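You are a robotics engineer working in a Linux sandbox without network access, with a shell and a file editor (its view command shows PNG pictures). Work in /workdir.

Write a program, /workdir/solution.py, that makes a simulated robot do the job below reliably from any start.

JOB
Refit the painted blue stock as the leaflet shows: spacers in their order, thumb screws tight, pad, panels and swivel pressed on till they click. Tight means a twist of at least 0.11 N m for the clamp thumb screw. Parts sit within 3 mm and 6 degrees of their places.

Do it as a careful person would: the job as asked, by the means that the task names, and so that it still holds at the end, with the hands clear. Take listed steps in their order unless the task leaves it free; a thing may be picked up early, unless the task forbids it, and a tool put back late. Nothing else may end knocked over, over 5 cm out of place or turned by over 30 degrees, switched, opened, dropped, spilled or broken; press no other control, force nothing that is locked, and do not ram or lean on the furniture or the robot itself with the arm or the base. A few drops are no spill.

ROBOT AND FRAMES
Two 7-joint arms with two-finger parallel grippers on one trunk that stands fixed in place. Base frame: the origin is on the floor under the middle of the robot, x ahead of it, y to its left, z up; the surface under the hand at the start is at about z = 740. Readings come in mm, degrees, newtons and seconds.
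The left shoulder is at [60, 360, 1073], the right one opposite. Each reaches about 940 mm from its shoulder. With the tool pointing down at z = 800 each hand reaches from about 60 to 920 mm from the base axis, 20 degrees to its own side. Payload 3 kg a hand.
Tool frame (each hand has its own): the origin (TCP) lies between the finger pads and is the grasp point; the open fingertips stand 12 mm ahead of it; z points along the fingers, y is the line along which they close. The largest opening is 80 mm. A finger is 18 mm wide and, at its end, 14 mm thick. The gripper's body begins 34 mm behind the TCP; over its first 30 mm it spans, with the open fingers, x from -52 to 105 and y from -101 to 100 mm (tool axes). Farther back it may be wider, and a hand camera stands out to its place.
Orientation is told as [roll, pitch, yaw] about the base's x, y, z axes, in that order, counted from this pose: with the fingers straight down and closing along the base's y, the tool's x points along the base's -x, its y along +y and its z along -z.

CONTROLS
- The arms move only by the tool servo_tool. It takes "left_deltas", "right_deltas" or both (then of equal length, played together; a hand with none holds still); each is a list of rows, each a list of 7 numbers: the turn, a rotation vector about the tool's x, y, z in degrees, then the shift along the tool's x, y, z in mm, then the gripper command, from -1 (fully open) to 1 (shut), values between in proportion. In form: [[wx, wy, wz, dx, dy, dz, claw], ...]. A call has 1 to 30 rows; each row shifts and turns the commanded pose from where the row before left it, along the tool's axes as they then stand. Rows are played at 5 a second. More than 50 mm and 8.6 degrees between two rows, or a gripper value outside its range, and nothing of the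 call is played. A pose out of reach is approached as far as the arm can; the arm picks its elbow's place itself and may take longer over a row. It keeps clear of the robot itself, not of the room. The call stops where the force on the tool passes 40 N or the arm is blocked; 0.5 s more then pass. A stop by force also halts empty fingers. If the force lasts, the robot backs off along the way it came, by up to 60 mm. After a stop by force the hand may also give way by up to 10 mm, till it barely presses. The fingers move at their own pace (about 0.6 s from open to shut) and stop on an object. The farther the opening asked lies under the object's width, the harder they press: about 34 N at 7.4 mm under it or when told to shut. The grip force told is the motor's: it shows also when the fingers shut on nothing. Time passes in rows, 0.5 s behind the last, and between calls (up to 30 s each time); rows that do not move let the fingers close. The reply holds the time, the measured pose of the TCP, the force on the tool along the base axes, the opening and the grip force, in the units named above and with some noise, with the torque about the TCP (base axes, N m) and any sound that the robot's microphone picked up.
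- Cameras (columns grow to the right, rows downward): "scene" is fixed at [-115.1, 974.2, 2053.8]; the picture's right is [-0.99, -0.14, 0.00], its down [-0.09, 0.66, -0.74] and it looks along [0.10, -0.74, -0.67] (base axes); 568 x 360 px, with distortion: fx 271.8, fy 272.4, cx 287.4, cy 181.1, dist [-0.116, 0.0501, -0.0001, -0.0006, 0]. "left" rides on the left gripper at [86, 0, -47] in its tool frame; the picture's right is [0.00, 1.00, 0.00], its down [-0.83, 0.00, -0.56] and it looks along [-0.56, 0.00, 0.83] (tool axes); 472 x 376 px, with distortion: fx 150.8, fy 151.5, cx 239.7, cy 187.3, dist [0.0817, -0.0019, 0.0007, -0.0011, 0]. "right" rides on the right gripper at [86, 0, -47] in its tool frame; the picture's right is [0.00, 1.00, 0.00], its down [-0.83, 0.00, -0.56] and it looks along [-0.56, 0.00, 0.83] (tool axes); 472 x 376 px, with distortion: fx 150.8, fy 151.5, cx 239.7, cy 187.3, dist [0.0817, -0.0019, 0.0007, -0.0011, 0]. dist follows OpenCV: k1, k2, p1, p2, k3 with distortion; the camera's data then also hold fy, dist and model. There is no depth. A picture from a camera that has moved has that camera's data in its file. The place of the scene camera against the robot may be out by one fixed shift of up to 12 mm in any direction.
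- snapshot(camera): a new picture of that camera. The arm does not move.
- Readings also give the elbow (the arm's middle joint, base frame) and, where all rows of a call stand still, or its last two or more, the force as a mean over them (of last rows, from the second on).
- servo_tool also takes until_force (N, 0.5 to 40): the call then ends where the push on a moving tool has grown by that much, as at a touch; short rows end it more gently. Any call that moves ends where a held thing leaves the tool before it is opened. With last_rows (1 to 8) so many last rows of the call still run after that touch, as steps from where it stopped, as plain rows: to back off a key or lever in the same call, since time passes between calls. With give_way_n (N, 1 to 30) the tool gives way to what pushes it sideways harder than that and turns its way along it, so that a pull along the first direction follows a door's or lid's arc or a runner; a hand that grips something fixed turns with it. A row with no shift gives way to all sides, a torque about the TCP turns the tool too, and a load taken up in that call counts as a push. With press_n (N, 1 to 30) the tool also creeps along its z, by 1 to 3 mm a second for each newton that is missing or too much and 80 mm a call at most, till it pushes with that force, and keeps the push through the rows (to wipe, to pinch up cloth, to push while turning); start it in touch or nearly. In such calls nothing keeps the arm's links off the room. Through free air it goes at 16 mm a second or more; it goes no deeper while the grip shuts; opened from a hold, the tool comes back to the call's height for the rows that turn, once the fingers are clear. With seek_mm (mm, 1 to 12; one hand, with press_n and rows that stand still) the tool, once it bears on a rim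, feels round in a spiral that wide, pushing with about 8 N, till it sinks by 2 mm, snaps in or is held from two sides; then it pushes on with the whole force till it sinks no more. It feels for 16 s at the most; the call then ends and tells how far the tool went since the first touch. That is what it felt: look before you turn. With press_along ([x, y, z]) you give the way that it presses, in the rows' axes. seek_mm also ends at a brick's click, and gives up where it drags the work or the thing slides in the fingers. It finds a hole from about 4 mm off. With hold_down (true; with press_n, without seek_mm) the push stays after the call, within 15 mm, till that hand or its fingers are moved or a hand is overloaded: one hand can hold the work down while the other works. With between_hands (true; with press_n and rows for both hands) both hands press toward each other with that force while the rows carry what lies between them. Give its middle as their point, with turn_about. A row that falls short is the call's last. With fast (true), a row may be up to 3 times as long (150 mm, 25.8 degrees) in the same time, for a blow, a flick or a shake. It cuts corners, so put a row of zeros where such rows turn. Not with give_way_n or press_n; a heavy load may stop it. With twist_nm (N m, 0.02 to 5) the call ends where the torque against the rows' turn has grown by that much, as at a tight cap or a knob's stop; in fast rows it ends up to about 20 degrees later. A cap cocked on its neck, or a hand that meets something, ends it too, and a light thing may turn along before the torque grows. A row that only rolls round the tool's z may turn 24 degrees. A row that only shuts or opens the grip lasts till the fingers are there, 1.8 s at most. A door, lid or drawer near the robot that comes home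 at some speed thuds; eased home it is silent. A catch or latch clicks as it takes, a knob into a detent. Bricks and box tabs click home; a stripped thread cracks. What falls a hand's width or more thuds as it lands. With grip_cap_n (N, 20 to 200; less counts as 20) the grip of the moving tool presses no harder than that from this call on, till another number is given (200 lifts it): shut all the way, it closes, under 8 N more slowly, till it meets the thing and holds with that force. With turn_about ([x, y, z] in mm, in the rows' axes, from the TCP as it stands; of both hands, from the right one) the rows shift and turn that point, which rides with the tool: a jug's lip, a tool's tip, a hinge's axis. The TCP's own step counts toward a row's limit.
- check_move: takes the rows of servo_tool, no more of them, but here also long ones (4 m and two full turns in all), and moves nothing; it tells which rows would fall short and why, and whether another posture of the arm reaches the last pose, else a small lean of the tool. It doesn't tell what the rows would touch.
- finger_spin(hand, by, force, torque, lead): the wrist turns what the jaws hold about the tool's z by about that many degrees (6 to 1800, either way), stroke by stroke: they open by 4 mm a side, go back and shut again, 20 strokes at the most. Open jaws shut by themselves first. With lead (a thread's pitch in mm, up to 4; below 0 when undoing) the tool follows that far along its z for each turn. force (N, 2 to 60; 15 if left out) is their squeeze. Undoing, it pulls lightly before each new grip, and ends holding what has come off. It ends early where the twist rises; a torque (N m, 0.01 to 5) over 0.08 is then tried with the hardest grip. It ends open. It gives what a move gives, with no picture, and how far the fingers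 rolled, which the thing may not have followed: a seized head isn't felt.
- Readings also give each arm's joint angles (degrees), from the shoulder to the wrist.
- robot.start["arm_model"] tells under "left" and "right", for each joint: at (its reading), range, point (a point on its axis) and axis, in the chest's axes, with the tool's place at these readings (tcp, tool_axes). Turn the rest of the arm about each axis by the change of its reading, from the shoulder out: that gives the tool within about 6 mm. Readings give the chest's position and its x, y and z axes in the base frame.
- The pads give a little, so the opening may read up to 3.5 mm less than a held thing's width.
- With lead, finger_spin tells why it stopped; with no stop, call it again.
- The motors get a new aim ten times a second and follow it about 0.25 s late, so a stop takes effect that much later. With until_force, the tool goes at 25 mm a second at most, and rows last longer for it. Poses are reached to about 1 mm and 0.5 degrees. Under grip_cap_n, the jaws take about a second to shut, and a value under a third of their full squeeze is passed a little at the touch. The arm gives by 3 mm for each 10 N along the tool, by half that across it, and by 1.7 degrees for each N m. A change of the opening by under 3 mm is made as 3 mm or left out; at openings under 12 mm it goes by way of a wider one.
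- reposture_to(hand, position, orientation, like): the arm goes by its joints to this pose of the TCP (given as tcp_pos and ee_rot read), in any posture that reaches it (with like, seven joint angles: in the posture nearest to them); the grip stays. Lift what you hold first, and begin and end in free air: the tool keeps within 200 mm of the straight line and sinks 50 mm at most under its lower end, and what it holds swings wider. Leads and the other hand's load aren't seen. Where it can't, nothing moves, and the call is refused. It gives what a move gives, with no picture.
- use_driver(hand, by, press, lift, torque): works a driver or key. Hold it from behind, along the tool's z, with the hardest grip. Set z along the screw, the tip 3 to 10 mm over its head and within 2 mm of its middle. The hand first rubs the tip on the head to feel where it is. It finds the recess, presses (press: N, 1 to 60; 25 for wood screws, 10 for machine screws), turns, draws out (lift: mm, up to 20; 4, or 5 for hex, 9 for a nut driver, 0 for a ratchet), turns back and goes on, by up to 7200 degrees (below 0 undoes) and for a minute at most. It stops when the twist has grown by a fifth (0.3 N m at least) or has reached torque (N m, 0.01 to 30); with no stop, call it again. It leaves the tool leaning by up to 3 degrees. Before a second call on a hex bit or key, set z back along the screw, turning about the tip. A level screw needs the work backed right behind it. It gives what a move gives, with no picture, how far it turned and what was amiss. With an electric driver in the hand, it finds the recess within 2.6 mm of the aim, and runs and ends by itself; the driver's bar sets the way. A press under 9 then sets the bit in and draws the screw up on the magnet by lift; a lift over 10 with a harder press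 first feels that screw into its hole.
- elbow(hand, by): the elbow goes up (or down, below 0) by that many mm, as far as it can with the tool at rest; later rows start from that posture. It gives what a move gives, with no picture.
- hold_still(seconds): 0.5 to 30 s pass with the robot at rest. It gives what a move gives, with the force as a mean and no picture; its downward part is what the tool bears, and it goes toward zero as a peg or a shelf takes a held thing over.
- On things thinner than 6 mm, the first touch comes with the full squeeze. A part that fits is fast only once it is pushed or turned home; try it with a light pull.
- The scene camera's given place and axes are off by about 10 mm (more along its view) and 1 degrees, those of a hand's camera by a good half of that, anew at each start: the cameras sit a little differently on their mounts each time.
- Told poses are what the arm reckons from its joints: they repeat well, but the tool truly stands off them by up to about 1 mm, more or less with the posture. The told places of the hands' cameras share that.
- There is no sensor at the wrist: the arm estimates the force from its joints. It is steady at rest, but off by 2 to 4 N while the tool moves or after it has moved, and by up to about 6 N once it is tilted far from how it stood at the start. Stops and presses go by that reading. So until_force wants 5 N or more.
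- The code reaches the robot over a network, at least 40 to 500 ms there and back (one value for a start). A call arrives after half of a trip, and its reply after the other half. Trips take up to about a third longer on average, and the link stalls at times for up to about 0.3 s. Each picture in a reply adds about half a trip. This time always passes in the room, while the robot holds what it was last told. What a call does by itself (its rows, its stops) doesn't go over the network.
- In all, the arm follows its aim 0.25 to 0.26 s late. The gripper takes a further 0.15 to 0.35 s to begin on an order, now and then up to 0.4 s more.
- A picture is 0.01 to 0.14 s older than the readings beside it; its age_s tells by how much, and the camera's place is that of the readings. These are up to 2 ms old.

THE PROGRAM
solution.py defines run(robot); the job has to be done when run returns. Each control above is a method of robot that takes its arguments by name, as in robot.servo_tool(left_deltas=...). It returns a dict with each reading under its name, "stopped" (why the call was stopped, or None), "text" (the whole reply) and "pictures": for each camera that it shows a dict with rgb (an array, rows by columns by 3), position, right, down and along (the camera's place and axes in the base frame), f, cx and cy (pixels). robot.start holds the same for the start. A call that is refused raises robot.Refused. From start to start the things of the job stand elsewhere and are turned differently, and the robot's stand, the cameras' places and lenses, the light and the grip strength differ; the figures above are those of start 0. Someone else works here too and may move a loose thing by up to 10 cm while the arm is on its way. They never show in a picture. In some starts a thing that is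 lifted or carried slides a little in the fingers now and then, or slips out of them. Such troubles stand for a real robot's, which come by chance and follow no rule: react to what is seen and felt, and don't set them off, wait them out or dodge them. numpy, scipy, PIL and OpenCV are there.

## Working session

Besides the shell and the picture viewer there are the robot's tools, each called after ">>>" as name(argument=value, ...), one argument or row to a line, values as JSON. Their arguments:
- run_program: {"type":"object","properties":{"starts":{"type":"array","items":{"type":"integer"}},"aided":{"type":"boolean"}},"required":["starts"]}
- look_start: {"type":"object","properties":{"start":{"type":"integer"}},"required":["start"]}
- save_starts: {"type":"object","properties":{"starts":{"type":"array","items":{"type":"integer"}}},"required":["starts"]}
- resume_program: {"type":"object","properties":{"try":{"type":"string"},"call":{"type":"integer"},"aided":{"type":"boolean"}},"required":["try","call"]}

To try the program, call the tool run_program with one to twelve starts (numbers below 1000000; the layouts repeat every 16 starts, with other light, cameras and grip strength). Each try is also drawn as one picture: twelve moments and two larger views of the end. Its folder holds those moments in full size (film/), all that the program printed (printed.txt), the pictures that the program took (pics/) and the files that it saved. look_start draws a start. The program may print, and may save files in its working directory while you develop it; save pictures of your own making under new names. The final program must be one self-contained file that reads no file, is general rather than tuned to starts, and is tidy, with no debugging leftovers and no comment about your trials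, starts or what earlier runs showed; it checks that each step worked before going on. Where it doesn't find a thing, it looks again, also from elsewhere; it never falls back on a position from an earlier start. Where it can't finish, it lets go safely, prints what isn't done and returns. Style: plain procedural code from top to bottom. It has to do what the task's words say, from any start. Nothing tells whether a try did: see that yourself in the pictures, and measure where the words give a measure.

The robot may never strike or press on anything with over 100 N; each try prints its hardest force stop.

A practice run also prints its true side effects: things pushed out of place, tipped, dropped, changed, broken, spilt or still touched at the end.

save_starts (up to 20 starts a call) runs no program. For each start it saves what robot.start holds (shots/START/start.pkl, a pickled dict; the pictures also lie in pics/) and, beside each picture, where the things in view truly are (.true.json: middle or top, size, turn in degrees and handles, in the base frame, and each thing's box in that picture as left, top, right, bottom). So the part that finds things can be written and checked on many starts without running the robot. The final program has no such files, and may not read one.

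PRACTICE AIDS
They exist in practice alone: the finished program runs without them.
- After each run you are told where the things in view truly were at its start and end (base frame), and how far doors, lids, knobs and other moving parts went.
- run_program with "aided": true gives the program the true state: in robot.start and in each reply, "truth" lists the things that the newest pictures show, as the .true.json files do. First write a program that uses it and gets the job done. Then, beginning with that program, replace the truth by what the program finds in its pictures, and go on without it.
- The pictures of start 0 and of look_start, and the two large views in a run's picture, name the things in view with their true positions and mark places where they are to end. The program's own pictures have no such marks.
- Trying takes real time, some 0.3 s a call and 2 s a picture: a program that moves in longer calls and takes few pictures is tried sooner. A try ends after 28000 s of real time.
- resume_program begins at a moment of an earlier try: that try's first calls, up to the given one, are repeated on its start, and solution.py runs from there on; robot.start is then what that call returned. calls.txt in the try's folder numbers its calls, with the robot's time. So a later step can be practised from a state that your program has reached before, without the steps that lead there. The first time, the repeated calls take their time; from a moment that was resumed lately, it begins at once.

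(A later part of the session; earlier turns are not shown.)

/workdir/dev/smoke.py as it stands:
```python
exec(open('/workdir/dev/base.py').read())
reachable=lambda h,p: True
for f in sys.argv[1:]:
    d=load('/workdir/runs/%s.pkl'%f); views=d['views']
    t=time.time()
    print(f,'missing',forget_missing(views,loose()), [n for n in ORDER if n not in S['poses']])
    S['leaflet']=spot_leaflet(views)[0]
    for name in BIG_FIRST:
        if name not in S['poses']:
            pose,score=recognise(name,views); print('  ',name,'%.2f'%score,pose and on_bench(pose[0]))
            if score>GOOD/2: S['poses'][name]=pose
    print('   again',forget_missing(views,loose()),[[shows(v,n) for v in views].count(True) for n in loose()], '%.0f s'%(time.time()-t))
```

```bash
cd /workdir && cp -r src src_c13 && wc -l src/* && cat mkall.sh opt.sh && ./mkall.sh && python3 dev/smoke.py 057_start35/survey021 2>&1 | tail -20
```

```text
   76 src/a_head.py
  157 src/b_motion.py
  176 src/c_vision.py
  165 src/d_shapes.py
  256 src/e_scene.py
  499 src/f_plan.py
  217 src/g_look.py
  197 src/h_handle.py
  246 src/i_seat.py
  140 src/j_run.py
 2129 total
#!/bin/sh
cd /workdir; cat src/[a-j]_*.py "$@" > solution.py; python3 -m pyflakes solution.py 2>/dev/null | head; python3 -c "import ast;ast.parse(open('solution.py').read())"
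#!/bin/sh
# usage: opt.sh 'python lines'  -> builds traced solution with options
cd /workdir; ./mkall.sh dev/trace.py; python3 - "$1" <<'P'
import sys
s=open('/workdir/solution.py').read().replace('#OPT', sys.argv[1]); open('/workdir/solution.py','w').write(s)
P
057_start35/survey021 missing False ['cheek rest', 'first thumb screw', 'second thumb screw', 'rubber panel', 'carbon panel']
   cheek rest 0.75 [-175.03 -423.06  770.06]
   carbon panel 0.37 [127.11  57.46 747.62]
   rubber panel 0.68 [-63.48 324.26 760.63]
   first thumb screw 0.52 [-161.87   11.23  766.73]
   second thumb screw 0.33 [128.41 142.93 754.01]
   again False [1, 1, 1, 0, 1, 2, 1, 2, 2, 2] 10 s
```

```bash
cd /workdir && grep -n "^def " src/* | awk -F'[: (]' '{printf "%s:%s:%s  ", $1,$2,$4} END {print ""}' | sed 's/src\///g'
```

```text
a_head.py:29:vec  a_head.py:33:unit  a_head.py:37:turn  a_head.py:42:angle_of  a_head.py:46:heading  a_head.py:50:wrap  a_head.py:54:upright  a_head.py:59:lean_and_yaw  a_head.py:67:at  a_head.py:71:chain  a_head.py:75:inverse  b_motion.py:8:call  b_motion.py:13:listen  b_motion.py:21:tool  b_motion.py:27:force  b_motion.py:31:opening  b_motion.py:35:other  b_motion.py:39:take_pose_as_aim  b_motion.py:43:row  b_motion.py:47:rows_between  b_motion.py:54:move  b_motion.py:84:shift  b_motion.py:88:settle  b_motion.py:100:feel  b_motion.py:109:press  b_motion.py:117:shift_both  b_motion.py:128:both_places  b_motion.py:132:both_forces  b_motion.py:136:settle_both  b_motion.py:146:grip  b_motion.py:152:check_grip  c_vision.py:5:view_of  c_vision.py:13:snap  c_vision.py:18:eye  c_vision.py:24:pixels  c_vision.py:35:project  c_vision.py:39:sample  c_vision.py:44:tint  c_vision.py:53:along_edges  c_vision.py:65:hull_of  c_vision.py:73:paint  c_vision.py:82:covered  c_vision.py:96:contour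  c_vision.py:120:find_edges  c_vision.py:136:nudged  c_vision.py:140:fit  d_shapes.py:8:box  d_shapes.py:12:skin  d_shapes.py:19:slab  d_shapes.py:27:rod  d_shapes.py:35:prism  d_shapes.py:39:shape_of  d_shapes.py:64:plate  d_shapes.py:71:thumb_screw  d_shapes.py:156:finger_pieces  d_shapes.py:163:hand_points  e_scene.py:13:bench  e_scene.py:18:on_bench  e_scene.py:22:seat  e_scene.py:26:home  e_scene.py:31:grid  e_scene.py:37:from_the_edge  e_scene.py:43:floor_under  e_scene.py:47:likeness  e_scene.py:62:laid_out  e_scene.py:69:match  e_scene.py:85:spot_stock  e_scene.py:98:board_colour  e_scene.py:107:spot_leaflet  e_scene.py:119:on_stock  e_scene.py:126:has_fallen  e_scene.py:131:looks  e_scene.py:135:standing  e_scene.py:141:masks_for  e_scene.py:147:usual_tilts  e_scene.py:156:open_ground  e_scene.py:167:candidates  e_scene.py:192:agreement  e_scene.py:205:supported  e_scene.py:214:best_fit  e_scene.py:237:hole_darkness  e_scene.py:249:recognise  f_plan.py:15:enter  f_plan.py:22:height_map  f_plan.py:31:widened  f_plan.py:36:margin_maps  f_plan.py:42:under  f_plan.py:49:clearance  f_plan.py:54:from_shoulder  f_plan.py:58:wrist_angle  f_plan.py:63:unwrapped_yaw  f_plan.py:68:wrist_bend  f_plan.py:78:strain  f_plan.py:92:awkwardness  f_plan.py:101:route  f_plan.py:111:present_yaw  f_plan.py:115:free_height  f_plan.py:129:raised  f_plan.py:133:reachable  f_plan.py:143:travel  f_plan.py:162:lower  f_plan.py:169:twist  f_plan.py:174:get_up  f_plan.py:185:park  f_plan.py:201:take_over  f_plan.py:210:hand_for  f_plan.py:219:twins  f_plan.py:224:grasps  f_plan.py:251:rescue_grasps  f_plan.py:265:ranked  f_plan.py:275:deliveries  f_plan.py:285:final_grasps  f_plan.py:291:direct_grasp  f_plan.py:299:free_floor  f_plan.py:307:zones_to_keep  f_plan.py:312:parkings  f_plan.py:336:relocation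  f_plan.py:346:swept  f_plan.py:352:meeting  f_plan.py:368:offers  f_plan.py:390:rescue  f_plan.py:408:on_its_lugs  f_plan.py:416:cramped  f_plan.py:420:cheapest_stroke  f_plan.py:428:levelling_stroke  f_plan.py:440:free_run  f_plan.py:452:pushing_stroke  f_plan.py:481:pushers  g_look.py:17:camera_pose  g_look.py:23:look  g_look.py:32:close_views  g_look.py:51:place_bench  g_look.py:57:find_stock  g_look.py:71:calibrate  g_look.py:90:loose  g_look.py:94:shows  g_look.py:102:forget_missing  g_look.py:116:survey  g_look.py:136:refit_stock  g_look.py:152:look_at_seat  g_look.py:158:measure  g_look.py:184:locate  g_look.py:204:look_in_hand  h_handle.py:5:approach  h_handle.py:19:pick  h_handle.py:32:holding_pose  h_handle.py:37:let_go  h_handle.py:47:touch_down  h_handle.py:59:rearrange  h_handle.py:74:nudge  h_handle.py:88:push_clear  h_handle.py:97:set_aside  h_handle.py:105:carry  h_handle.py:116:pass_on  h_handle.py:139:clear_zones  h_handle.py:149:make_room  h_handle.py:165:fetch  h_handle.py:179:withdraw  i_seat.py:11:on_the_stock  i_seat.py:15:likeliest_spot  i_seat.py:26:hop  i_seat.py:45:level  i_seat.py:58:slide_in  i_seat.py:67:bring_pad  i_seat.py:85:pinch  i_seat.py:99:creep_both  i_seat.py:109:pinch_on  i_seat.py:136:drop_in  i_seat.py:158:click_home  i_seat.py:167:easy_turn  i_seat.py:172:reach_behind  i_seat.py:178:back_out  i_seat.py:183:push_plate  i_seat.py:200:push_cheek_rest  i_seat.py:217:square_up  i_seat.py:224:press_on_top  i_seat.py:234:tighten  j_run.py:9:recover  j_run.py:22:bring  j_run.py:34:drive_home  j_run.py:44:is_home  j_run.py:57:refit  j_run.py:82:prepare  j_run.py:90:secure_screws  j_run.py:105:stand_clear  j_run.py:111:persist  j_run.py:125:run  
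```

```bash
cd /workdir && sed -n 205,345p src/f_plan.py
```

```text
        park(hand)


# ---------------------------------------------------------------- choosing grips

def hand_for(name):
    """The hand that reaches both the part and its seat the more easily."""
    if PARTS[name]["kind"] == "plate":
        return "right"
    places = [(S["poses"][name][0] + 20 * Z, DOWN), (seat(name)[0] + 20 * Z, DOWN)]
    return min(HANDS, key=lambda hand: max(np.linalg.norm(from_shoulder(hand, place)) for place in places)
               - 60 * (hand == ("right" if name == "cheek rest" else "left")))


def twins(name, pose):
    """The poses in which a symmetric part looks the same."""
    return [pose] + [(pose[0], pose[1] @ spin) for spin in PARTS[name]["spins"]]


def grasps(name):
    """Ways to hold a part: the tool's pose in the part's axes, the hand's points, a cost, and whether it suits the seat."""
    shape = PARTS[name]
    if "grasps" not in shape:
        shape["grasps"] = []
        screw = shape["kind"] == "screw"
        cants = (0, -7, 7, -14, 14) if shape["kind"] == "panel" else (0,)
        angles = np.arange(-180, 180, 7.5) if screw else np.arange(-45, 46, 7.5)
        spares = (19, 12) if shape["kind"] in ("plate", "cheek") else (14, 8)
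        for (across, centre, width, cost), spare in itertools.product(shape["grips"], spares):
            points, by_faces = hand_points(width + spare, width), across[2] > 0.5
            down, backs = (np.cross(across, Y), (19.5,)) if by_faces else (-Z, (-2, 0, 2, 4, 6))
            for side, angle, cant, back in itertools.product((1, -1), angles, cants, backs):
                y = side * across
                z = turn(-angle * y) @ down
                R = np.c_[np.cross(y, z), y, z] @ turn(cant * X)
                pose = (centre - back * R[:, 2], R)
                shallow = back + width / 2 * math.sin(math.radians(abs(cant)))
                risk = 0 if screw else abs(angle) / 6 + 3 * max(0, shallow - 4)
                if (screw or shallow <= 6) and at(inverse(pose), shape["points"])[:, 2].min() > -31:
                    shape["grasps"].append(dict(
                        pose=pose, width=width, jaws=width + spare, points=points, cant=cant,
                        cost=cost + abs(back) + abs(cant) / 2 + risk + 1.5 * (spares[0] - spare),
                        final=shape["angles"][0] <= angle <= shape["angles"][1] and abs(cant) < 10 and not by_faces))
    return shape["grasps"]


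def rescue_grasps(name):
    """Ways to take up a part that has fallen over."""
    found, shape = [], FALLEN[name]
    for (rank, (across, down, centre, width)), side, spare in itertools.product(enumerate(shape["grips"]), (1, -1), (14, 8)):
        y, points = side * across, hand_points(width + spare, width)
        for angle, cant, back in itertools.product(range(-45, 46, 15), shape.get("cants", (0,)), (0, 2, 4)):
            z = turn(-angle * y) @ down
            pose = (centre - back * z, np.c_[np.cross(y, z), y, z] @ turn(cant * X))
            if at(inverse(pose), PARTS[name]["points"])[:, 2].min() > -31:
                found.append(dict(pose=pose, width=width, jaws=width + spare, points=points, style=(rank, side, angle),
                                  cost=rank / 4 + abs(angle) / 10 + abs(cant) / 3 + back + 1.5 * (14 - spare)))
    return found


def ranked(maps, hand, pose, choices):
    """The grasps that can be taken on a part in this pose, as (cost, grasp), the cheapest first."""
    costs = []
    for grasp in choices:
        tool_pose = chain(pose, grasp["pose"])
        if abs(tool_pose[1][2, 1]) < 0.5 and tool_pose[1][2, 2] < -0.5:
            costs.append((grasp["cost"] + awkwardness(maps, hand, tool_pose, grasp["points"]), grasp))
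    return sorted((entry for entry in costs if entry[0] < math.inf), key=lambda entry: entry[0])


def deliveries(maps, hand, name, grip_pose, points):
    """For a part held thus, the tool poses that put it into its seat, as (cost, pose), the cheapest first."""
    costs = []
    for p, R in twins(name, seat(name)):
        tool_pose = chain((p, R), grip_pose)
        letting_go = tool_pose[0] + S["stock"][1] @ PARTS[name]["clear"], tool_pose[1]
        costs.append((awkwardness(maps, hand, letting_go, points), tool_pose))
    return sorted((entry for entry in costs if entry[0] < math.inf), key=lambda entry: entry[0])


def final_grasps(maps, hand, name):
    """The grasps with which a part can be put into its seat, each with the best tool pose there."""
    found = [(grasp, deliveries(maps, hand, name, grasp["pose"], grasp["points"])) for grasp in grasps(name) if grasp["final"]]
    return [dict(grasp, cost=grasp["cost"] + ways[0][0], delivery=ways[0][1]) for grasp, ways in found if ways]


def direct_grasp(hand, name):
    maps, pose = margin_maps(name), S["poses"][name]
    for cost, grasp in ranked(maps, hand, pose, final_grasps(maps, hand, name))[:12]:
        if reachable(hand, [chain(pose, grasp["pose"]), grasp["delivery"]]):
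            return grasp
    return None


def free_floor(heights, name):
    """For each cell, how far it is from anything but bare board outside the zones where the hands have yet to work."""
    taken = heights.copy()
    for zone in zones_to_keep(name):
        enter(taken, zone + Z)
    return cv2.distanceTransform((taken == BOARD).astype(np.uint8), cv2.DIST_L2, 3) * CELL


def zones_to_keep(name):
    butt = [BUTT_ZONE] if "recoil pad" not in S["done"] else []
    return butt + ([COMB_ZONE] if name != "cheek rest" and SCREWS[1] not in S["done"] else [])


def parkings(hand, name, choices, away):
    """Pairs of one of these grasps and a free place on the board from which the part can be taken straight to its seat."""
    shape, pose, maps = PARTS[name], S["poses"][name], margin_maps(name)
    finisher = hand_for(name) if shape["kind"] == "plate" else hand
    second, floor = final_grasps(margin_maps(*loose()), finisher, name), free_floor(maps[-1][0], name)
    rest = shape.get("rest", np.eye(3))
    height = BOARD - (shape["points"] @ rest.T)[:, 2].min()
    places = []
    for x, y, yaw in itertools.product(range(-180, 100, 20), range(-480, 350, 25), range(0, 360, 45)):
        place = bench(vec(x, y, height), turn(yaw * Z) @ rest)
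        distance = np.linalg.norm(place[0] - pose[0])
        may_roll_off = shape["kind"] == "screw" and from_the_edge(place[0]) < 30
        if distance >= away and not may_roll_off and under(floor, place, shape["hull"])[0].min() > 8:
            places.append(((distance + np.linalg.norm(place[0] - seat(name)[0])) / 80, place))
    plans = []
    for cost, place in sorted(places, key=lambda entry: entry[0])[:300 if choices else 0]:
        onward = ranked(maps, finisher, place, second)
        for there, grasp in ranked(maps, hand, place, choices)[:1] if onward else ():
            plans.append((cost + there + onward[0][0], grasp, place))
        if len(plans) >= 40:
            break
    return [plan[1:] for plan in sorted(plans, key=lambda plan: plan[0])[:12]]


def relocation(hand, name, away):
    """A grasp that can be taken on a part, and a free place to carry it to; None if there is none."""
    pose = S["poses"][name]
    choices = [dict(grasp, cost=cost) for cost, grasp in ranked(margin_maps(name), hand, pose, grasps(name))[:60]]
    for grasp, place in parkings(hand, name, choices, away):
        if reachable(hand, [chain(pose, grasp["pose"]), chain(place, grasp["pose"])]):
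            return grasp, place
    return None
```

```bash
cd /workdir && cat src/i_seat.py
```

```text
# ---------------------------------------------------------------- seating parts

RISE = 13.6
FINGER_EDGE = vec(-9, 0, 12.5)
SPOTS = box(np.arange(-6, 6.1, 0.25), np.arange(-6, 6.1, 0.25), (0,))[:, :2]
LATTICE = sorted((1.5 * vec(a + b / 2, b * 0.866) for a in range(-2, 3) for b in range(-2, 3)), key=np.linalg.norm)[:13]


def on_the_stock(x, y, z):
    return chain(S["stock"], (vec(x, y, z), np.eye(3)))


def likeliest_spot(tried):
    """Where the holes most likely are, from the offsets and depths tried: on their bevelled rims a part sinks a little."""
    odds = np.exp(-(SPOTS ** 2).sum(1) / 8)
    for a, b, depth in tried:
        apart = np.linalg.norm(SPOTS - (a, b), axis=1)
        sunk = max(0, depth - np.percentile([entry[2] for entry in tried[-10:]], 25))
        on_rim, on_flat = (np.exp(-3 * (sunk - expected) ** 2) for expected in (np.maximum(1.9 - 1.2 * apart, 0), 0))
        odds *= np.clip((apart - 0.3) / 0.7, 0.05, 1) * (on_rim + 0.4 * on_flat + 0.02)
    return SPOTS[odds.argmax()]


def hop(hand, mouth, way, depth, limit):
    """Tries the held part at offsets round the tool pose at its holes' mouths, until it slips in."""
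    first = S["stock"][1] @ (Y if abs(way @ S["stock"][1][:, 0]) > 0.7 else X)
    axes, tried = np.array([first, np.cross(way, first), way]), []
    for _ in range(40):
        start = mouth[0] + vec(*likeliest_spot(tried), -3.5) @ axes
        if settle(hand, start, mouth[1], guard=9, step=5) or np.linalg.norm(tool(hand)[0] - start) > 2.5:
            check_grip(hand)
            break
        feel(hand, (3.5 + depth) * way, limit)
        check_grip(hand)
        tried.append(axes @ (tool(hand)[0] - mouth[0]))
        if tried[-1][2] > 3.2:
            return
        move(hand, start, step=3)
    S["failures"].append(mouth)
    raise Trouble("the %s did not find its holes" % S["held"][hand][0])


def level(hand, pose):
    """Stands the held part on the board under this pose, which sets it level and shows its height in the fingers."""
    stand = pose[0] - RISE * Z, pose[1]
    touch_down(hand, stand)
    press(hand, -Z, 12)
    now = chain(tool(hand), S["held"][hand][1])
    levelled = turn(heading(now[1][:, 0]) * Z)
    p = tool(hand)[0] + levelled @ now[1].T @ (now[0] - tool(hand)[0])
    S["held"][hand][1] = chain(inverse(tool(hand)), (vec(p[0], p[1], stand[0][2]), levelled))
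    S["held"][hand][3] = stand
    move(hand, tool(hand)[0], step=2)


def slide_in(hand, mouth, way, depth, back):
    """Slides the held part level onto its rods or into its holes, as far as the fingers allow, and lets go."""
    level(hand, (mouth[0] - 6 * way, mouth[1]))
    hop(hand, holding_pose(hand, mouth), way, 8, 5.5)
    feel(hand, depth * way, 7, 2.5)
    shift(hand, -back * way)
    let_go(hand, 5.2, min(0, back - 2.7) * way)


def bring_pad(hand, name):
    """The rods stand out less than a finger is thick, so both hands carry the pad onto them by its ends."""
    for _ in range(5):
        mouth = on_the_stock(ROD_MIDDLE, ROD_TIPS - 13, 0)
        x, y, _ = at(inverse(mouth), S["poses"][name][0])
        if abs(x) < 6 and y > -14 and np.linalg.norm(angle_of(mouth[1].T @ S["poses"][name][1])) < 12:
            pinch_on(name, mouth)
            take_over(hand)
        else:
            fetch(hand, name)
            level(hand, (mouth[0] - 8 * mouth[1][:, 1], mouth[1]))
            let_go(hand, 8.0)
        locate(hand, name)
        if on_stock(name, S["poses"][name]):
            return
    raise Trouble("the pad did not find the rods")


def pinch(pad):
    """Presses the shut fingers of both hands against the ends of the pad."""
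    square = S["stock"][1]
    across = square[:, 0]
    turns = square @ upright(0, 0, -12), square @ turn(25 * X) @ upright(0, 0, 4)
    ends = at(pad, [(-67.5, -2, -0.5), (67.5, -2, 2.5)]) - [turns[0] @ FINGER_EDGE, turns[1] @ vec(9, 0, 7)]
    take_over("right")
    lower("right", ends[1] + 4 * across, turns[1], 0)
    lower("left", ends[0] - 4 * across, turns[0], 0)
    for _ in range(5):
        misses = ends - both_places()
        shift_both(*(np.outer((2.9, -2.9), across) + 1.2 * (misses - np.outer(misses @ across, across))), 1.0)


def creep_both(way, limit, count, together):
    """Steps on with both hands until they feel a touch: either of them, or each for itself."""
    resting = both_forces() @ way
    for _ in range(count):
        free = both_forces() @ way > resting - limit
        if not (free.all() if together else free.any()):
            break
        shift_both(*np.outer(free, 1.5 * way), 1.0)


def pinch_on(name, mouth):
    across, way, _ = mouth[1].T
    stand = mouth[0] - 8 * way - RISE * Z
    pinch(S["poses"][name])
    ends = at(S["poses"][name], [-67.5 * X, 67.5 * X])
    settle_both(both_places() + np.outer((stand - ends) @ way, way), across)
    creep_both(-Z, 2.5, 14, False)
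    grips = both_places() - stand
    grips -= across * ((grips @ across).mean() + 0.4)
    for a, b in LATTICE:
        settle_both(grips + mouth[0] - 3 * way + a * across + b * Z, across)
        creep_both(way, 4.0, 10, True)
        depths = (both_places() - grips - mouth[0]) @ way
        if depths.min() > 6:
            break
        grips += way * np.clip(depths.min() - 1, 0, 1.5)
        shift_both(-6 * way, -6 * way)
    else:
        settle_both(grips + stand + RISE * Z, across)
        settle_both(grips + stand, across)
    S["poses"][name] = (both_places() - grips).mean(0), mouth[1]
    shift_both(-16 * across - 2 * way, 16 * across - 2 * way, 2.0)
    for hand in HANDS:
        take_pose_as_aim(hand)
        shift(hand, 70 * Z - 10 * SIDE[hand] * across, step=15)


def drop_in(hand, name):
    """Puts the held screw, panel or swivel into its holes in the top of the stock."""
    maps, depth = margin_maps(name), 14.0 if PARTS[name]["kind"] == "screw" else 8.0
    for _ in range(2):
        grip_pose, points = inverse(S["held"][hand][1]), hand_points(opening(hand), opening(hand) + 12)
        ways = [pose for _, pose in deliveries(maps, hand, name, grip_pose, points) if reachable(hand, [pose])][:1]
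        if not ways:
            raise Trouble("the %s sits too askew in the fingers" % name)
        goal = chain(ways[0], S["held"][hand][1])
        travel(hand, *ways[0])
        shift(hand, 0.0, rest=1)
        look_in_hand(hand)
        if np.linalg.norm(angle_of(holding_pose(hand, goal)[1] @ ways[0][1].T)) < 4:
            break
    p, R = holding_pose(hand, goal)
    hop(hand, (p + depth * Z, R), -Z, 10, 7.0)
    if name == "swivel" and opening(hand) < 20:
        click_home(hand, -Z, (12, 18, 24, 30))
        move(hand, 0.8 * tool(hand)[0] + 0.2 * S["command"][hand][0], step=2)
    let_go(hand)


def click_home(hand, way, forces):
    """Presses ever harder until the part clicks; the last push goes on to where the arm stops by itself."""
    for newtons in forces:
        if not S["latched"]:
            press(hand, way, newtons)
    if not S["latched"]:
        move(hand, S["command"][hand][0] + 4 * way, step=0.5, rest=3)


def easy_turn(hand, p):
    """An upright tool rotation at this place that leaves the wrist in the middle of its range."""
    return upright(heading(from_shoulder(hand, (p, DOWN))) + SIDE[hand] * np.mean(WRIST_RANGE))


def reach_behind(hand, point, way):
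    """Sets the edge of the fingers a little behind a point that is to be pushed along way."""
    R = turn(10 * np.cross(way, Z)) @ upright(heading(way))
    lower(hand, point - 8 * way - R @ FINGER_EDGE, R, 0)


def back_out(hand, way):
    move(hand, tool(hand)[0] - 10 * way, step=4)
    shift(hand, 50 * Z, step=15)


def push_plate(hand, name):
    way = S["stock"][1][:, 1]
    gap = (seat(name)[0] - S["poses"][name][0]) @ way
    reach_behind(hand, seat(name)[0] - (gap + PARTS[name]["thickness"] / 2 + 3) * way, way)
    feel(hand, (gap + 20) * way, 8, 2.5)
    if name in SPACERS:
        return back_out(hand, way)
    lower("left", at(S["stock"], vec(-6, 17.5, 38.5)), upright(), 0)
    feel("left", -12 * Z)
    press("left", -Z, 25, hold_down=True)
    click_home(hand, way, (16, 24, 30))
    back_out(hand, way)
    take_pose_as_aim("left")
    shift("left", 50 * Z, step=15)
    park("left")


def push_cheek_rest(hand, name):
    """Pushes with sloping fingers under its back, which lift it over the stock's supports, and notes where it ends."""
    way, heel = S["stock"][1][:, 0], at(seat(name), vec(-12.3, 0, -11.5))
    short = (seat(name)[0] - S["poses"][name][0]) @ way
    R = turn(30 * np.cross(way, Z)) @ upright(heading(-way))
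    lower(hand, heel - (short + 12) * way - R @ vec(9, 0, 3), R, 60)
    for rise in (0, 3, -3, 4):
        shift(hand, rise * Z + min(rise, 0) * way, step=1.0)
        feel(hand, (short + 20) * way, 7, 2.5)
        short = ((heel - tool(hand)[0]) @ R[:, 0] - 9) / (way @ R[:, 0])
        if short < 3:
            break
    S["poses"][name] = seat(name)[0] - short * way, S["stock"][1]
    move(hand, tool(hand)[0] - 6 * way, step=3)
    back_out(hand, way)


def square_up(hand, name):
    """Shuts the fingers on the flat of the swivel's loop, which turns it square to the stock while it is not latched."""
    lower(hand, at(seat(name), 29 * Z), S["stock"][1] @ upright(-90 * SIDE[hand]), 30)
    grip(hand, 0)
    grip(hand, 30)


def press_on_top(hand, name):
    if name == "swivel":
        square_up(hand, name)
    top = at(seat(name), vec(0, 0, PARTS[name]["points"][:, 2].max() + 12.5))
    lower(hand, top + 11 * Z, easy_turn(hand, top), 0)
    feel(hand, -16 * Z, 6)
    click_home(hand, -Z, (14, 22, 26, 30))
    move(hand, top + 20 * Z, step=5)


def tighten(hand, name):
    """Spins a thumb screw down. Returns whether it came tight."""
    p = seat(name)[0] + 8.5 * Z
    R = easy_turn(hand, p)
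    lower(hand, p, R, 42)
    for _ in range(7):
        stopped = call("finger_spin", hand=hand, by=720, lead=1.0, force=15, torque=0.2)["stopped"]
        take_pose_as_aim(hand)
        if stopped:
            break
        settle(hand, p, R)
    shift(hand, 30 * Z, step=10)
    return "torque" in (stopped or "")
```

```bash
cd /workdir && cat src/a_head.py src/d_shapes.py
```

```text
"""Refits the blue butt stock: spacers, pad, cheek rest, thumb screws, panels and swivel.

Lengths are in mm. A pose is a pair (position, rotation matrix). The bench frame has the axes of
the stock and its origin on the floor under the place where the stock is first found.
"""
import contextlib
import itertools
import math
import re

import cv2
import numpy as np
from scipy.spatial import cKDTree
from scipy.spatial.transform import Rotation

X, Y, Z = np.eye(3)
DOWN = np.diag([-1.0, 1.0, -1.0])
HANDS = ("left", "right")
SIDE = {"left": 1.0, "right": -1.0}
S = {}


class Trouble(Exception):
    """A step did not work; it may be tried again."""


# ---------------------------------------------------------------- geometry

def vec(*values):
    return np.array(values, float)


def unit(v):
    return v / np.linalg.norm(v)


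def turn(vector):
    """Rotation matrix of a rotation vector given in degrees."""
    return Rotation.from_rotvec(np.radians(vector)).as_matrix()


def angle_of(R):
    return np.degrees(Rotation.from_matrix(R).as_rotvec())


def heading(v):
    return math.degrees(math.atan2(v[1], v[0]))


def wrap(angle):
    return (angle + 180.0) % 360.0 - 180.0


def upright(yaw=0.0, roll=0.0, pitch=0.0):
    """Tool pointing down with this yaw, then leant about the x and the y axis."""
    return turn(vec(roll, pitch, 0)) @ turn(yaw * Z) @ DOWN


def lean_and_yaw(R):
    """Splits a tool rotation into a lean (rotation vector) and a yaw."""
    axis = np.cross(-Z, R[:, 2])
    size = np.linalg.norm(axis)
    lean = axis / max(size, 1e-9) * math.degrees(math.atan2(size, -R[2, 2]))
    return lean, heading((turn(-lean) @ R @ DOWN)[:, 0])


def at(pose, points):
    return pose[0] + np.asarray(points, float) @ pose[1].T


def chain(a, b):
    return at(a, b[0]), a[1] @ b[1]


def inverse(pose):
    return -pose[1].T @ pose[0], pose[1].T


# ---------------------------------------------------------------- shapes
# A part's axes are those of the stock once the part is seated. Its "tint" is the least of some mixes of
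# red, green, blue and a constant, the colours taken against the board's beige; in it the part is bright.
# A grip is a closing axis, a place for the TCP, the width there and a cost.

def box(x, y, z):
    return np.array([(a, b, c) for a in x for b in y for c in z], float)


def skin(x, y, z, spacing):
    """Points on the faces of a box."""
    grids = [np.linspace(low, high, math.ceil((high - low) / spacing) + 1) for low, high in (x, y, z)]
    points = box(*grids)
    return points[(np.isin(points[:, 0], x) | np.isin(points[:, 1], y) | np.isin(points[:, 2], z))]


def slab(length, width, radius, layers):
    """Convex body over a rounded rectangle; layers are pairs of height and inset."""
    arc = np.radians(np.linspace(0, 90, 5))
    return np.vstack([np.c_[sx * (length / 2 - radius + (radius - inset) * np.cos(arc)),
                            sy * (width / 2 - radius + (radius - inset) * np.sin(arc)), np.full(5, z)]
                      for z, inset in layers for sx in (-1, 1) for sy in (-1, 1)])


def rod(start, end, radius):
    start, end = vec(*start), vec(*end)
    way = unit(end - start)
    across = unit(np.cross(way, X if abs(way[0]) < 0.7 else Y))
    ring = [radius * turn(way * angle) @ across for angle in range(0, 360, 24)]
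    return np.vstack([start + ring, end + ring])


def prism(corners, low, high):
    return np.array([(x, y, z) for x, y in corners for z in (low, high)], float)


def shape_of(pieces, tint, contrast=0.15, unseen=(), **more):
    points = np.vstack([*pieces, *unseen])
    return dict(pieces=pieces, tint=tint, contrast=contrast, points=points,
                hull=skin(*zip(points.min(0), points.max(0)), 9), **more)


TABLE, BOARD, AXIS, TOP = 740.0, 752.0, 785.0, 804.0
COOL = ((-1.05, 0.0, 0.85, 0.0),)
DARK = ((-1.05, 0.0, 0.42, 0.21), (0.9, 0.0, -0.7, 0.03))
STEEL = ((-1.05, 0.0, 0.85, 0.0), (0.9, 0.0, -0.7, 0.1))
ON_EDGE = turn(90 * X)

OUTLINE = np.array([
    (68.4, -166.7), (-64.9, -166.9), (-64.8, -142.2), (-45.1, -138.8), (-45.1, -10.5), (-61.6, -6.9), (-60.3, 30.3),
    (-56.1, 33.7), (-25.2, 29.6), (-7.4, 40.7), (-4.9, 48.9), (-6.4, 64.9), (-12.5, 70.9), (-46.4, 85.1),
    (-67.3, 114.5), (-68.5, 166.6), (-36.2, 166.4), (-33.3, 137.7), (-6.3, 123.5), (56.1, 128.0), (61.7, 123.4),
    (59.1, 68.7), (47.5, 41.8)])
BUTT, COMB, ROD_TIPS, ROD_MIDDLE = -167.5, -45.7, -205.0, 1.8
STOCK = shape_of(
    [prism(OUTLINE[list(corners)], -19, 19) for corners in
     ((0, 1, 2, 3), (0, 3, 4, 8, 9, 22), (4, 5, 6, 7, 8), (9, 10, 11, 12, 18, 19, 20, 21, 22), (12, 13, 14, 17, 18),
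      (14, 15, 16, 17))] + [rod((ROD_MIDDLE + x, BUTT, 0), (ROD_MIDDLE + x, ROD_TIPS, 0), 3) for x in (-37.5, 37.5)],
    COOL, 0.25, outline=np.c_[OUTLINE, np.full(len(OUTLINE), 18.5)])


def plate(width, layers, tint, contrast, colour, seat, home):
    grips = [(Y, (x, 0, 20), width - 0.8, abs(x) / 3) for x in (0, -20, 20)]
    return shape_of([slab(134, 38.5, 15, layers) @ ON_EDGE], tint, contrast, kind="plate", colour=colour, grips=grips,
                    angles=(0, 0), spins=[], seat=(ROD_MIDDLE, seat, 0), clear=-25 * Y, thickness=width,
                    home=(9, home, 771.5))


def thumb_screw(y):
    pieces = [slab(25.6, 25.6, 12.8, ((-5.8, 0), (3.8, 0), (5.8, 2))),
              rod((0, 0, -6), (0, 0, -14), 6.2), rod((0, 0, -14), (0, 0, -30.8), 2.7)]
    by_rim = [(turn(yaw * Z) @ Y, (0, 0, 0), 25.5, min(abs(yaw), 20) / 4) for yaw in (0, 8, -8, 16, -16, 60, -60)]
    by_faces = [(Z, (0, 0, 0), 11, 0), (turn(-23 * Y) @ Z, (1.5, 0, -3.6), 11, 1)]
    return shape_of(pieces, DARK, kind="screw", colour="dark", angles=(-8, 53), seat=(-25.7, y, 35.7), clear=5.5 * Z,
                    grips=by_rim + by_faces, spins=[turn(yaw * Z) for yaw in range(30, 360, 30)], rest=turn(-67 * Y))


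LOOP_CORNERS = np.array([(0, 6, 3), (0, 17.3, 9), (0, 17.3, 21.5), (0, 14, 25)])
LOOP_SIDES = [rod(a, b, 1.7) * vec(1, side, 1) for a, b in zip(LOOP_CORNERS, LOOP_CORNERS[1:]) for side in (1, -1)]
LOOP_TOP = rod((0, -14.5, 25), (0, 14.5, 25), 1.9)
SWIVEL_BODY = rod((0, 0, -5.5), (0, 0, 7.2), 6.5)
SPACER = ((-3.8, 0), (3.8, 0))
SPACERS = ("white spacer", "grey spacer", "orange spacer")
SCREWS = ("first thumb screw", "second thumb screw")
PARTS = {
    SPACERS[0]: dict(plate(8, SPACER, ((-0.4, 0.0, 0.9, 0.0),), 0.15, "white", BUTT - 4, -407),
                     floor=0.4, lit=box((-60, 60), (-3, 3), (18,))),
    SPACERS[1]: dict(plate(8, SPACER, COOL, 0.1, "grey", BUTT - 12, -302), floor=-0.2),
    SPACERS[2]: plate(8, SPACER, ((1.05, -0.96, -0.25, 0.0),), 0.15, "orange", BUTT - 20, -354.5),
    "recoil pad": plate(25.5, ((-12.6, 3), (-8.6, 0), (12.6, 0)), DARK, 0.15, "dark", BUTT - 37, -460.5),
    "cheek rest": shape_of(
        [np.vstack([box((x,), (-59.5, 59.5), (-z, z)) for x, z in ((16, 17.7), (0, 17.7), (-12.3, 11.5), (-14.5, 2))]),
         rod((16, -39, 0), (63.3, -39, 0), 3.9), rod((16, 39, 0), (63.3, 39, 0), 3.9)],
        COOL, unseen=[box((0, 16), (-59, 59), (-19, 19))], kind="cheek", colour="blue", angles=(0, 0),
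        grips=[(X, (0.75, y, 4), 30.6, abs(y) / 3) for y in (0, -15, 15)],
        spins=[], seat=(COMB - 16, -74.5, 0), clear=-35 * X),
    SCREWS[0]: thumb_screw(-35.5),
    SCREWS[1]: thumb_screw(-113.5),
    "rubber panel": shape_of(
        [slab(58, 38, 12, ((0, 3), (3, 0), (9, 0), (12.2, 3)))], DARK, unseen=[box((-20, 20), (-3, 3), (-8,))],
        kind="panel", colour="dark", thickness=12, angles=(-30, 30),
        grips=[(X, (0, y, 12), 56.5, abs(y) / 2) for y in (0, -8, 8)] + [(Y, (x, 0, 12), 37, 3 + abs(x) / 4) for x in (0, -13, 13)],
        spins=[turn(180 * Z)], seat=(24.0, 98.4, 19), clear=3.5 * Z),
    "carbon panel": shape_of(
        [slab(32, 110, 7.5, ((3.5, 0), (7.8, 0), (9.2, 1.5)))], DARK,
        unseen=[box((-3, 3), (-38, 38), (-8,)), box((-16, 16), (-55, 55), (0,))], kind="panel", colour="dark",
        thickness=9, angles=(-23, 23), grips=[(X, (0, y, 11.5), 31, abs(y) / 6) for y in (0, -15, 15, -30, 30)],
        spins=[turn(180 * Z)], seat=(24.3, -47.5, 19), clear=3.5 * Z),
    "swivel": shape_of(
        [rod((0, 0, 5), (0, 0, 7.2), 7), LOOP_TOP, *LOOP_SIDES], STEEL, 0.1, unseen=[rod((0, 0, -15.5), (0, 0, 5), 5)],
        lit=LOOP_TOP, kind="swivel", colour="grey",
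        grips=[(turn(facet * Z) @ X, (0, 0, 8.5), 12.8, 0) for facet in (11.25, -11.25)] + [(Y, (0, 0, 22), 37, 30)],
        angles=(-30, 30), spins=[turn(180 * Z)], seat=(32.3, -144.4, 25.5), clear=0 * Z, home=(-157, 202.5, 779.5))}

# How each part looks after it has fallen over: the tilts to try, its height then, and the grips for taking it up.
# Such a grip is a closing axis, the way of the fingers, a place for the TCP and the width there.
OVER = [turn(180 * Y)]
FALLEN = {
    **{name: dict(PARTS[name], tilts=[turn(tilt * X) for tilt in (90, 72, 108)], height=PARTS[name]["thickness"] / 2,
                  grips=[(Z, -side * Y, (x, side * 9.5, 0), 38) for x in (-45, 45, -57, 57) for side in (1, -1)],
                  lit=PARTS[name]["pieces"][0], cants=(0, -10, 10)) for name in (*SPACERS, "recoil pad")},
    **{name: dict(PARTS[name], tilts=OVER, height=6,
                  grips=[(turn(yaw * Z) @ Y, Z, (0, 0, -21), 12) for yaw in range(0, 180, 30)]) for name in SCREWS},
    "cheek rest": dict(PARTS["cheek rest"], core=PARTS["cheek rest"]["pieces"][:1], play="flat", height=15.5,
                       unlit=[rod((46, y, 0), (63.3, y, 0), 3.9) for y in (-39, 39)],
                       grips=[(Y, -X, (48, y, 0), 7.5) for y in (-39, 39)],
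                       tilts=[turn(yaw * Z) @ turn(-tilt * Y) for tilt in (90, 122) for yaw in (0, 180)]),
    "rubber panel": dict(PARTS["rubber panel"], tilts=OVER, height=12,
                         grips=[(Y, Z, (x, 0, -1.3), 37) for x in (0, -14, 14)] + [(X, Z, (0, 0, -1.3), 56.5)]),
    "carbon panel": dict(PARTS["carbon panel"], tilts=OVER, height=9,
                         grips=[(X, Z, (0, y, -4.3), 31) for y in (-36, -18, 18, 36)]),
    "swivel": dict(PARTS["swivel"], play="rolling", height=7, tilts=[turn(yaw * Z) @ turn(85 * Y) for yaw in range(0, 360, 30)],
                   pieces=[SWIVEL_BODY, rod((0, 0, -15.5), (0, 0, -5.5), 3.4), LOOP_TOP, *LOOP_SIDES], lit=SWIVEL_BODY,
                   grips=[(R @ Y, R @ X, R @ vec(-7.5, 0, -8.5), 12.8) for R in (turn(roll * Z) for roll in (0, -18, 18))])}

WORK_BOARD = box((-200, 108), (-502, 356), (TABLE, BOARD))
FIXTURES = [box((-172, -142), (182, 337), (BOARD, 772)), box((-72, -21), (266, 288), (BOARD, 764)),
            box((43, 64), (227, 328), (BOARD, 764)), box((-111, -99), (-393, -291), (BOARD, 764))]
FIXTURES += [box((-36, 54), (y - 13, y + 13), (BOARD, 764)) for y in (-302, -354.5, -407)]
PEGS = [rod((x, y, BOARD), (x, y, 788), 7.5)
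        for x, y in ((-70, 14), (-77, 152), (-53, 174), (34, 133), (70, 97), (73, -140))]
NEIGHBOUR = [box((14, 330), (376, 700), (TABLE, 753)), box((60, 330), (425, 700), (TABLE, 800)),
             box((200, 330), (385, 700), (TABLE, 920))]
LEAFLET = [box((8 * i, 260), (-222, 222), (TABLE, TABLE + 11 * i + 6)) for i in range(25)]

GRIPPER_ROW = 335
CAMERA, SIGHT = vec(86, 0, -47), vec(-0.562, 0, 0.827)
FINGER = np.vstack([skin((-9, 9), (0, 14), (-3, 12.5), 4.7), skin((-10, 10), (0, 21), (-15, -9), 7),
                    skin((-13, 13), (0, 33), (-35, -25), 9)])
HAND_BODY = np.vstack([skin((-32, 32), (-101, 101), (-70, -33), 10), skin((-56, -25), (-18, 18), (-80, -43), 10),
                       skin((31, 108), (-18, 18), (-83, -33), 10), skin((-45, 45), (-90, 50), (-230, -110), 25)])


def finger_pieces(jaws):
    """The fingers as the hand's camera sees them."""
    tip = box((-9, 9), (0, 14), (-12, 12.5))
    link = np.vstack([box((-10, 10), (0, 17), (-8,)), box((-16, 16), (0, 45), (-35,))])
    return [(piece + Y * jaws / 2) * vec(1, side, 1) for piece in (tip, link) for side in (-1, 1)]


def hand_points(*openings):
    fingers = np.vstack([FINGER + Y * jaws / 2 for jaws in openings])
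    return np.vstack([fingers, fingers * vec(1, -1, 1), HAND_BODY])
```

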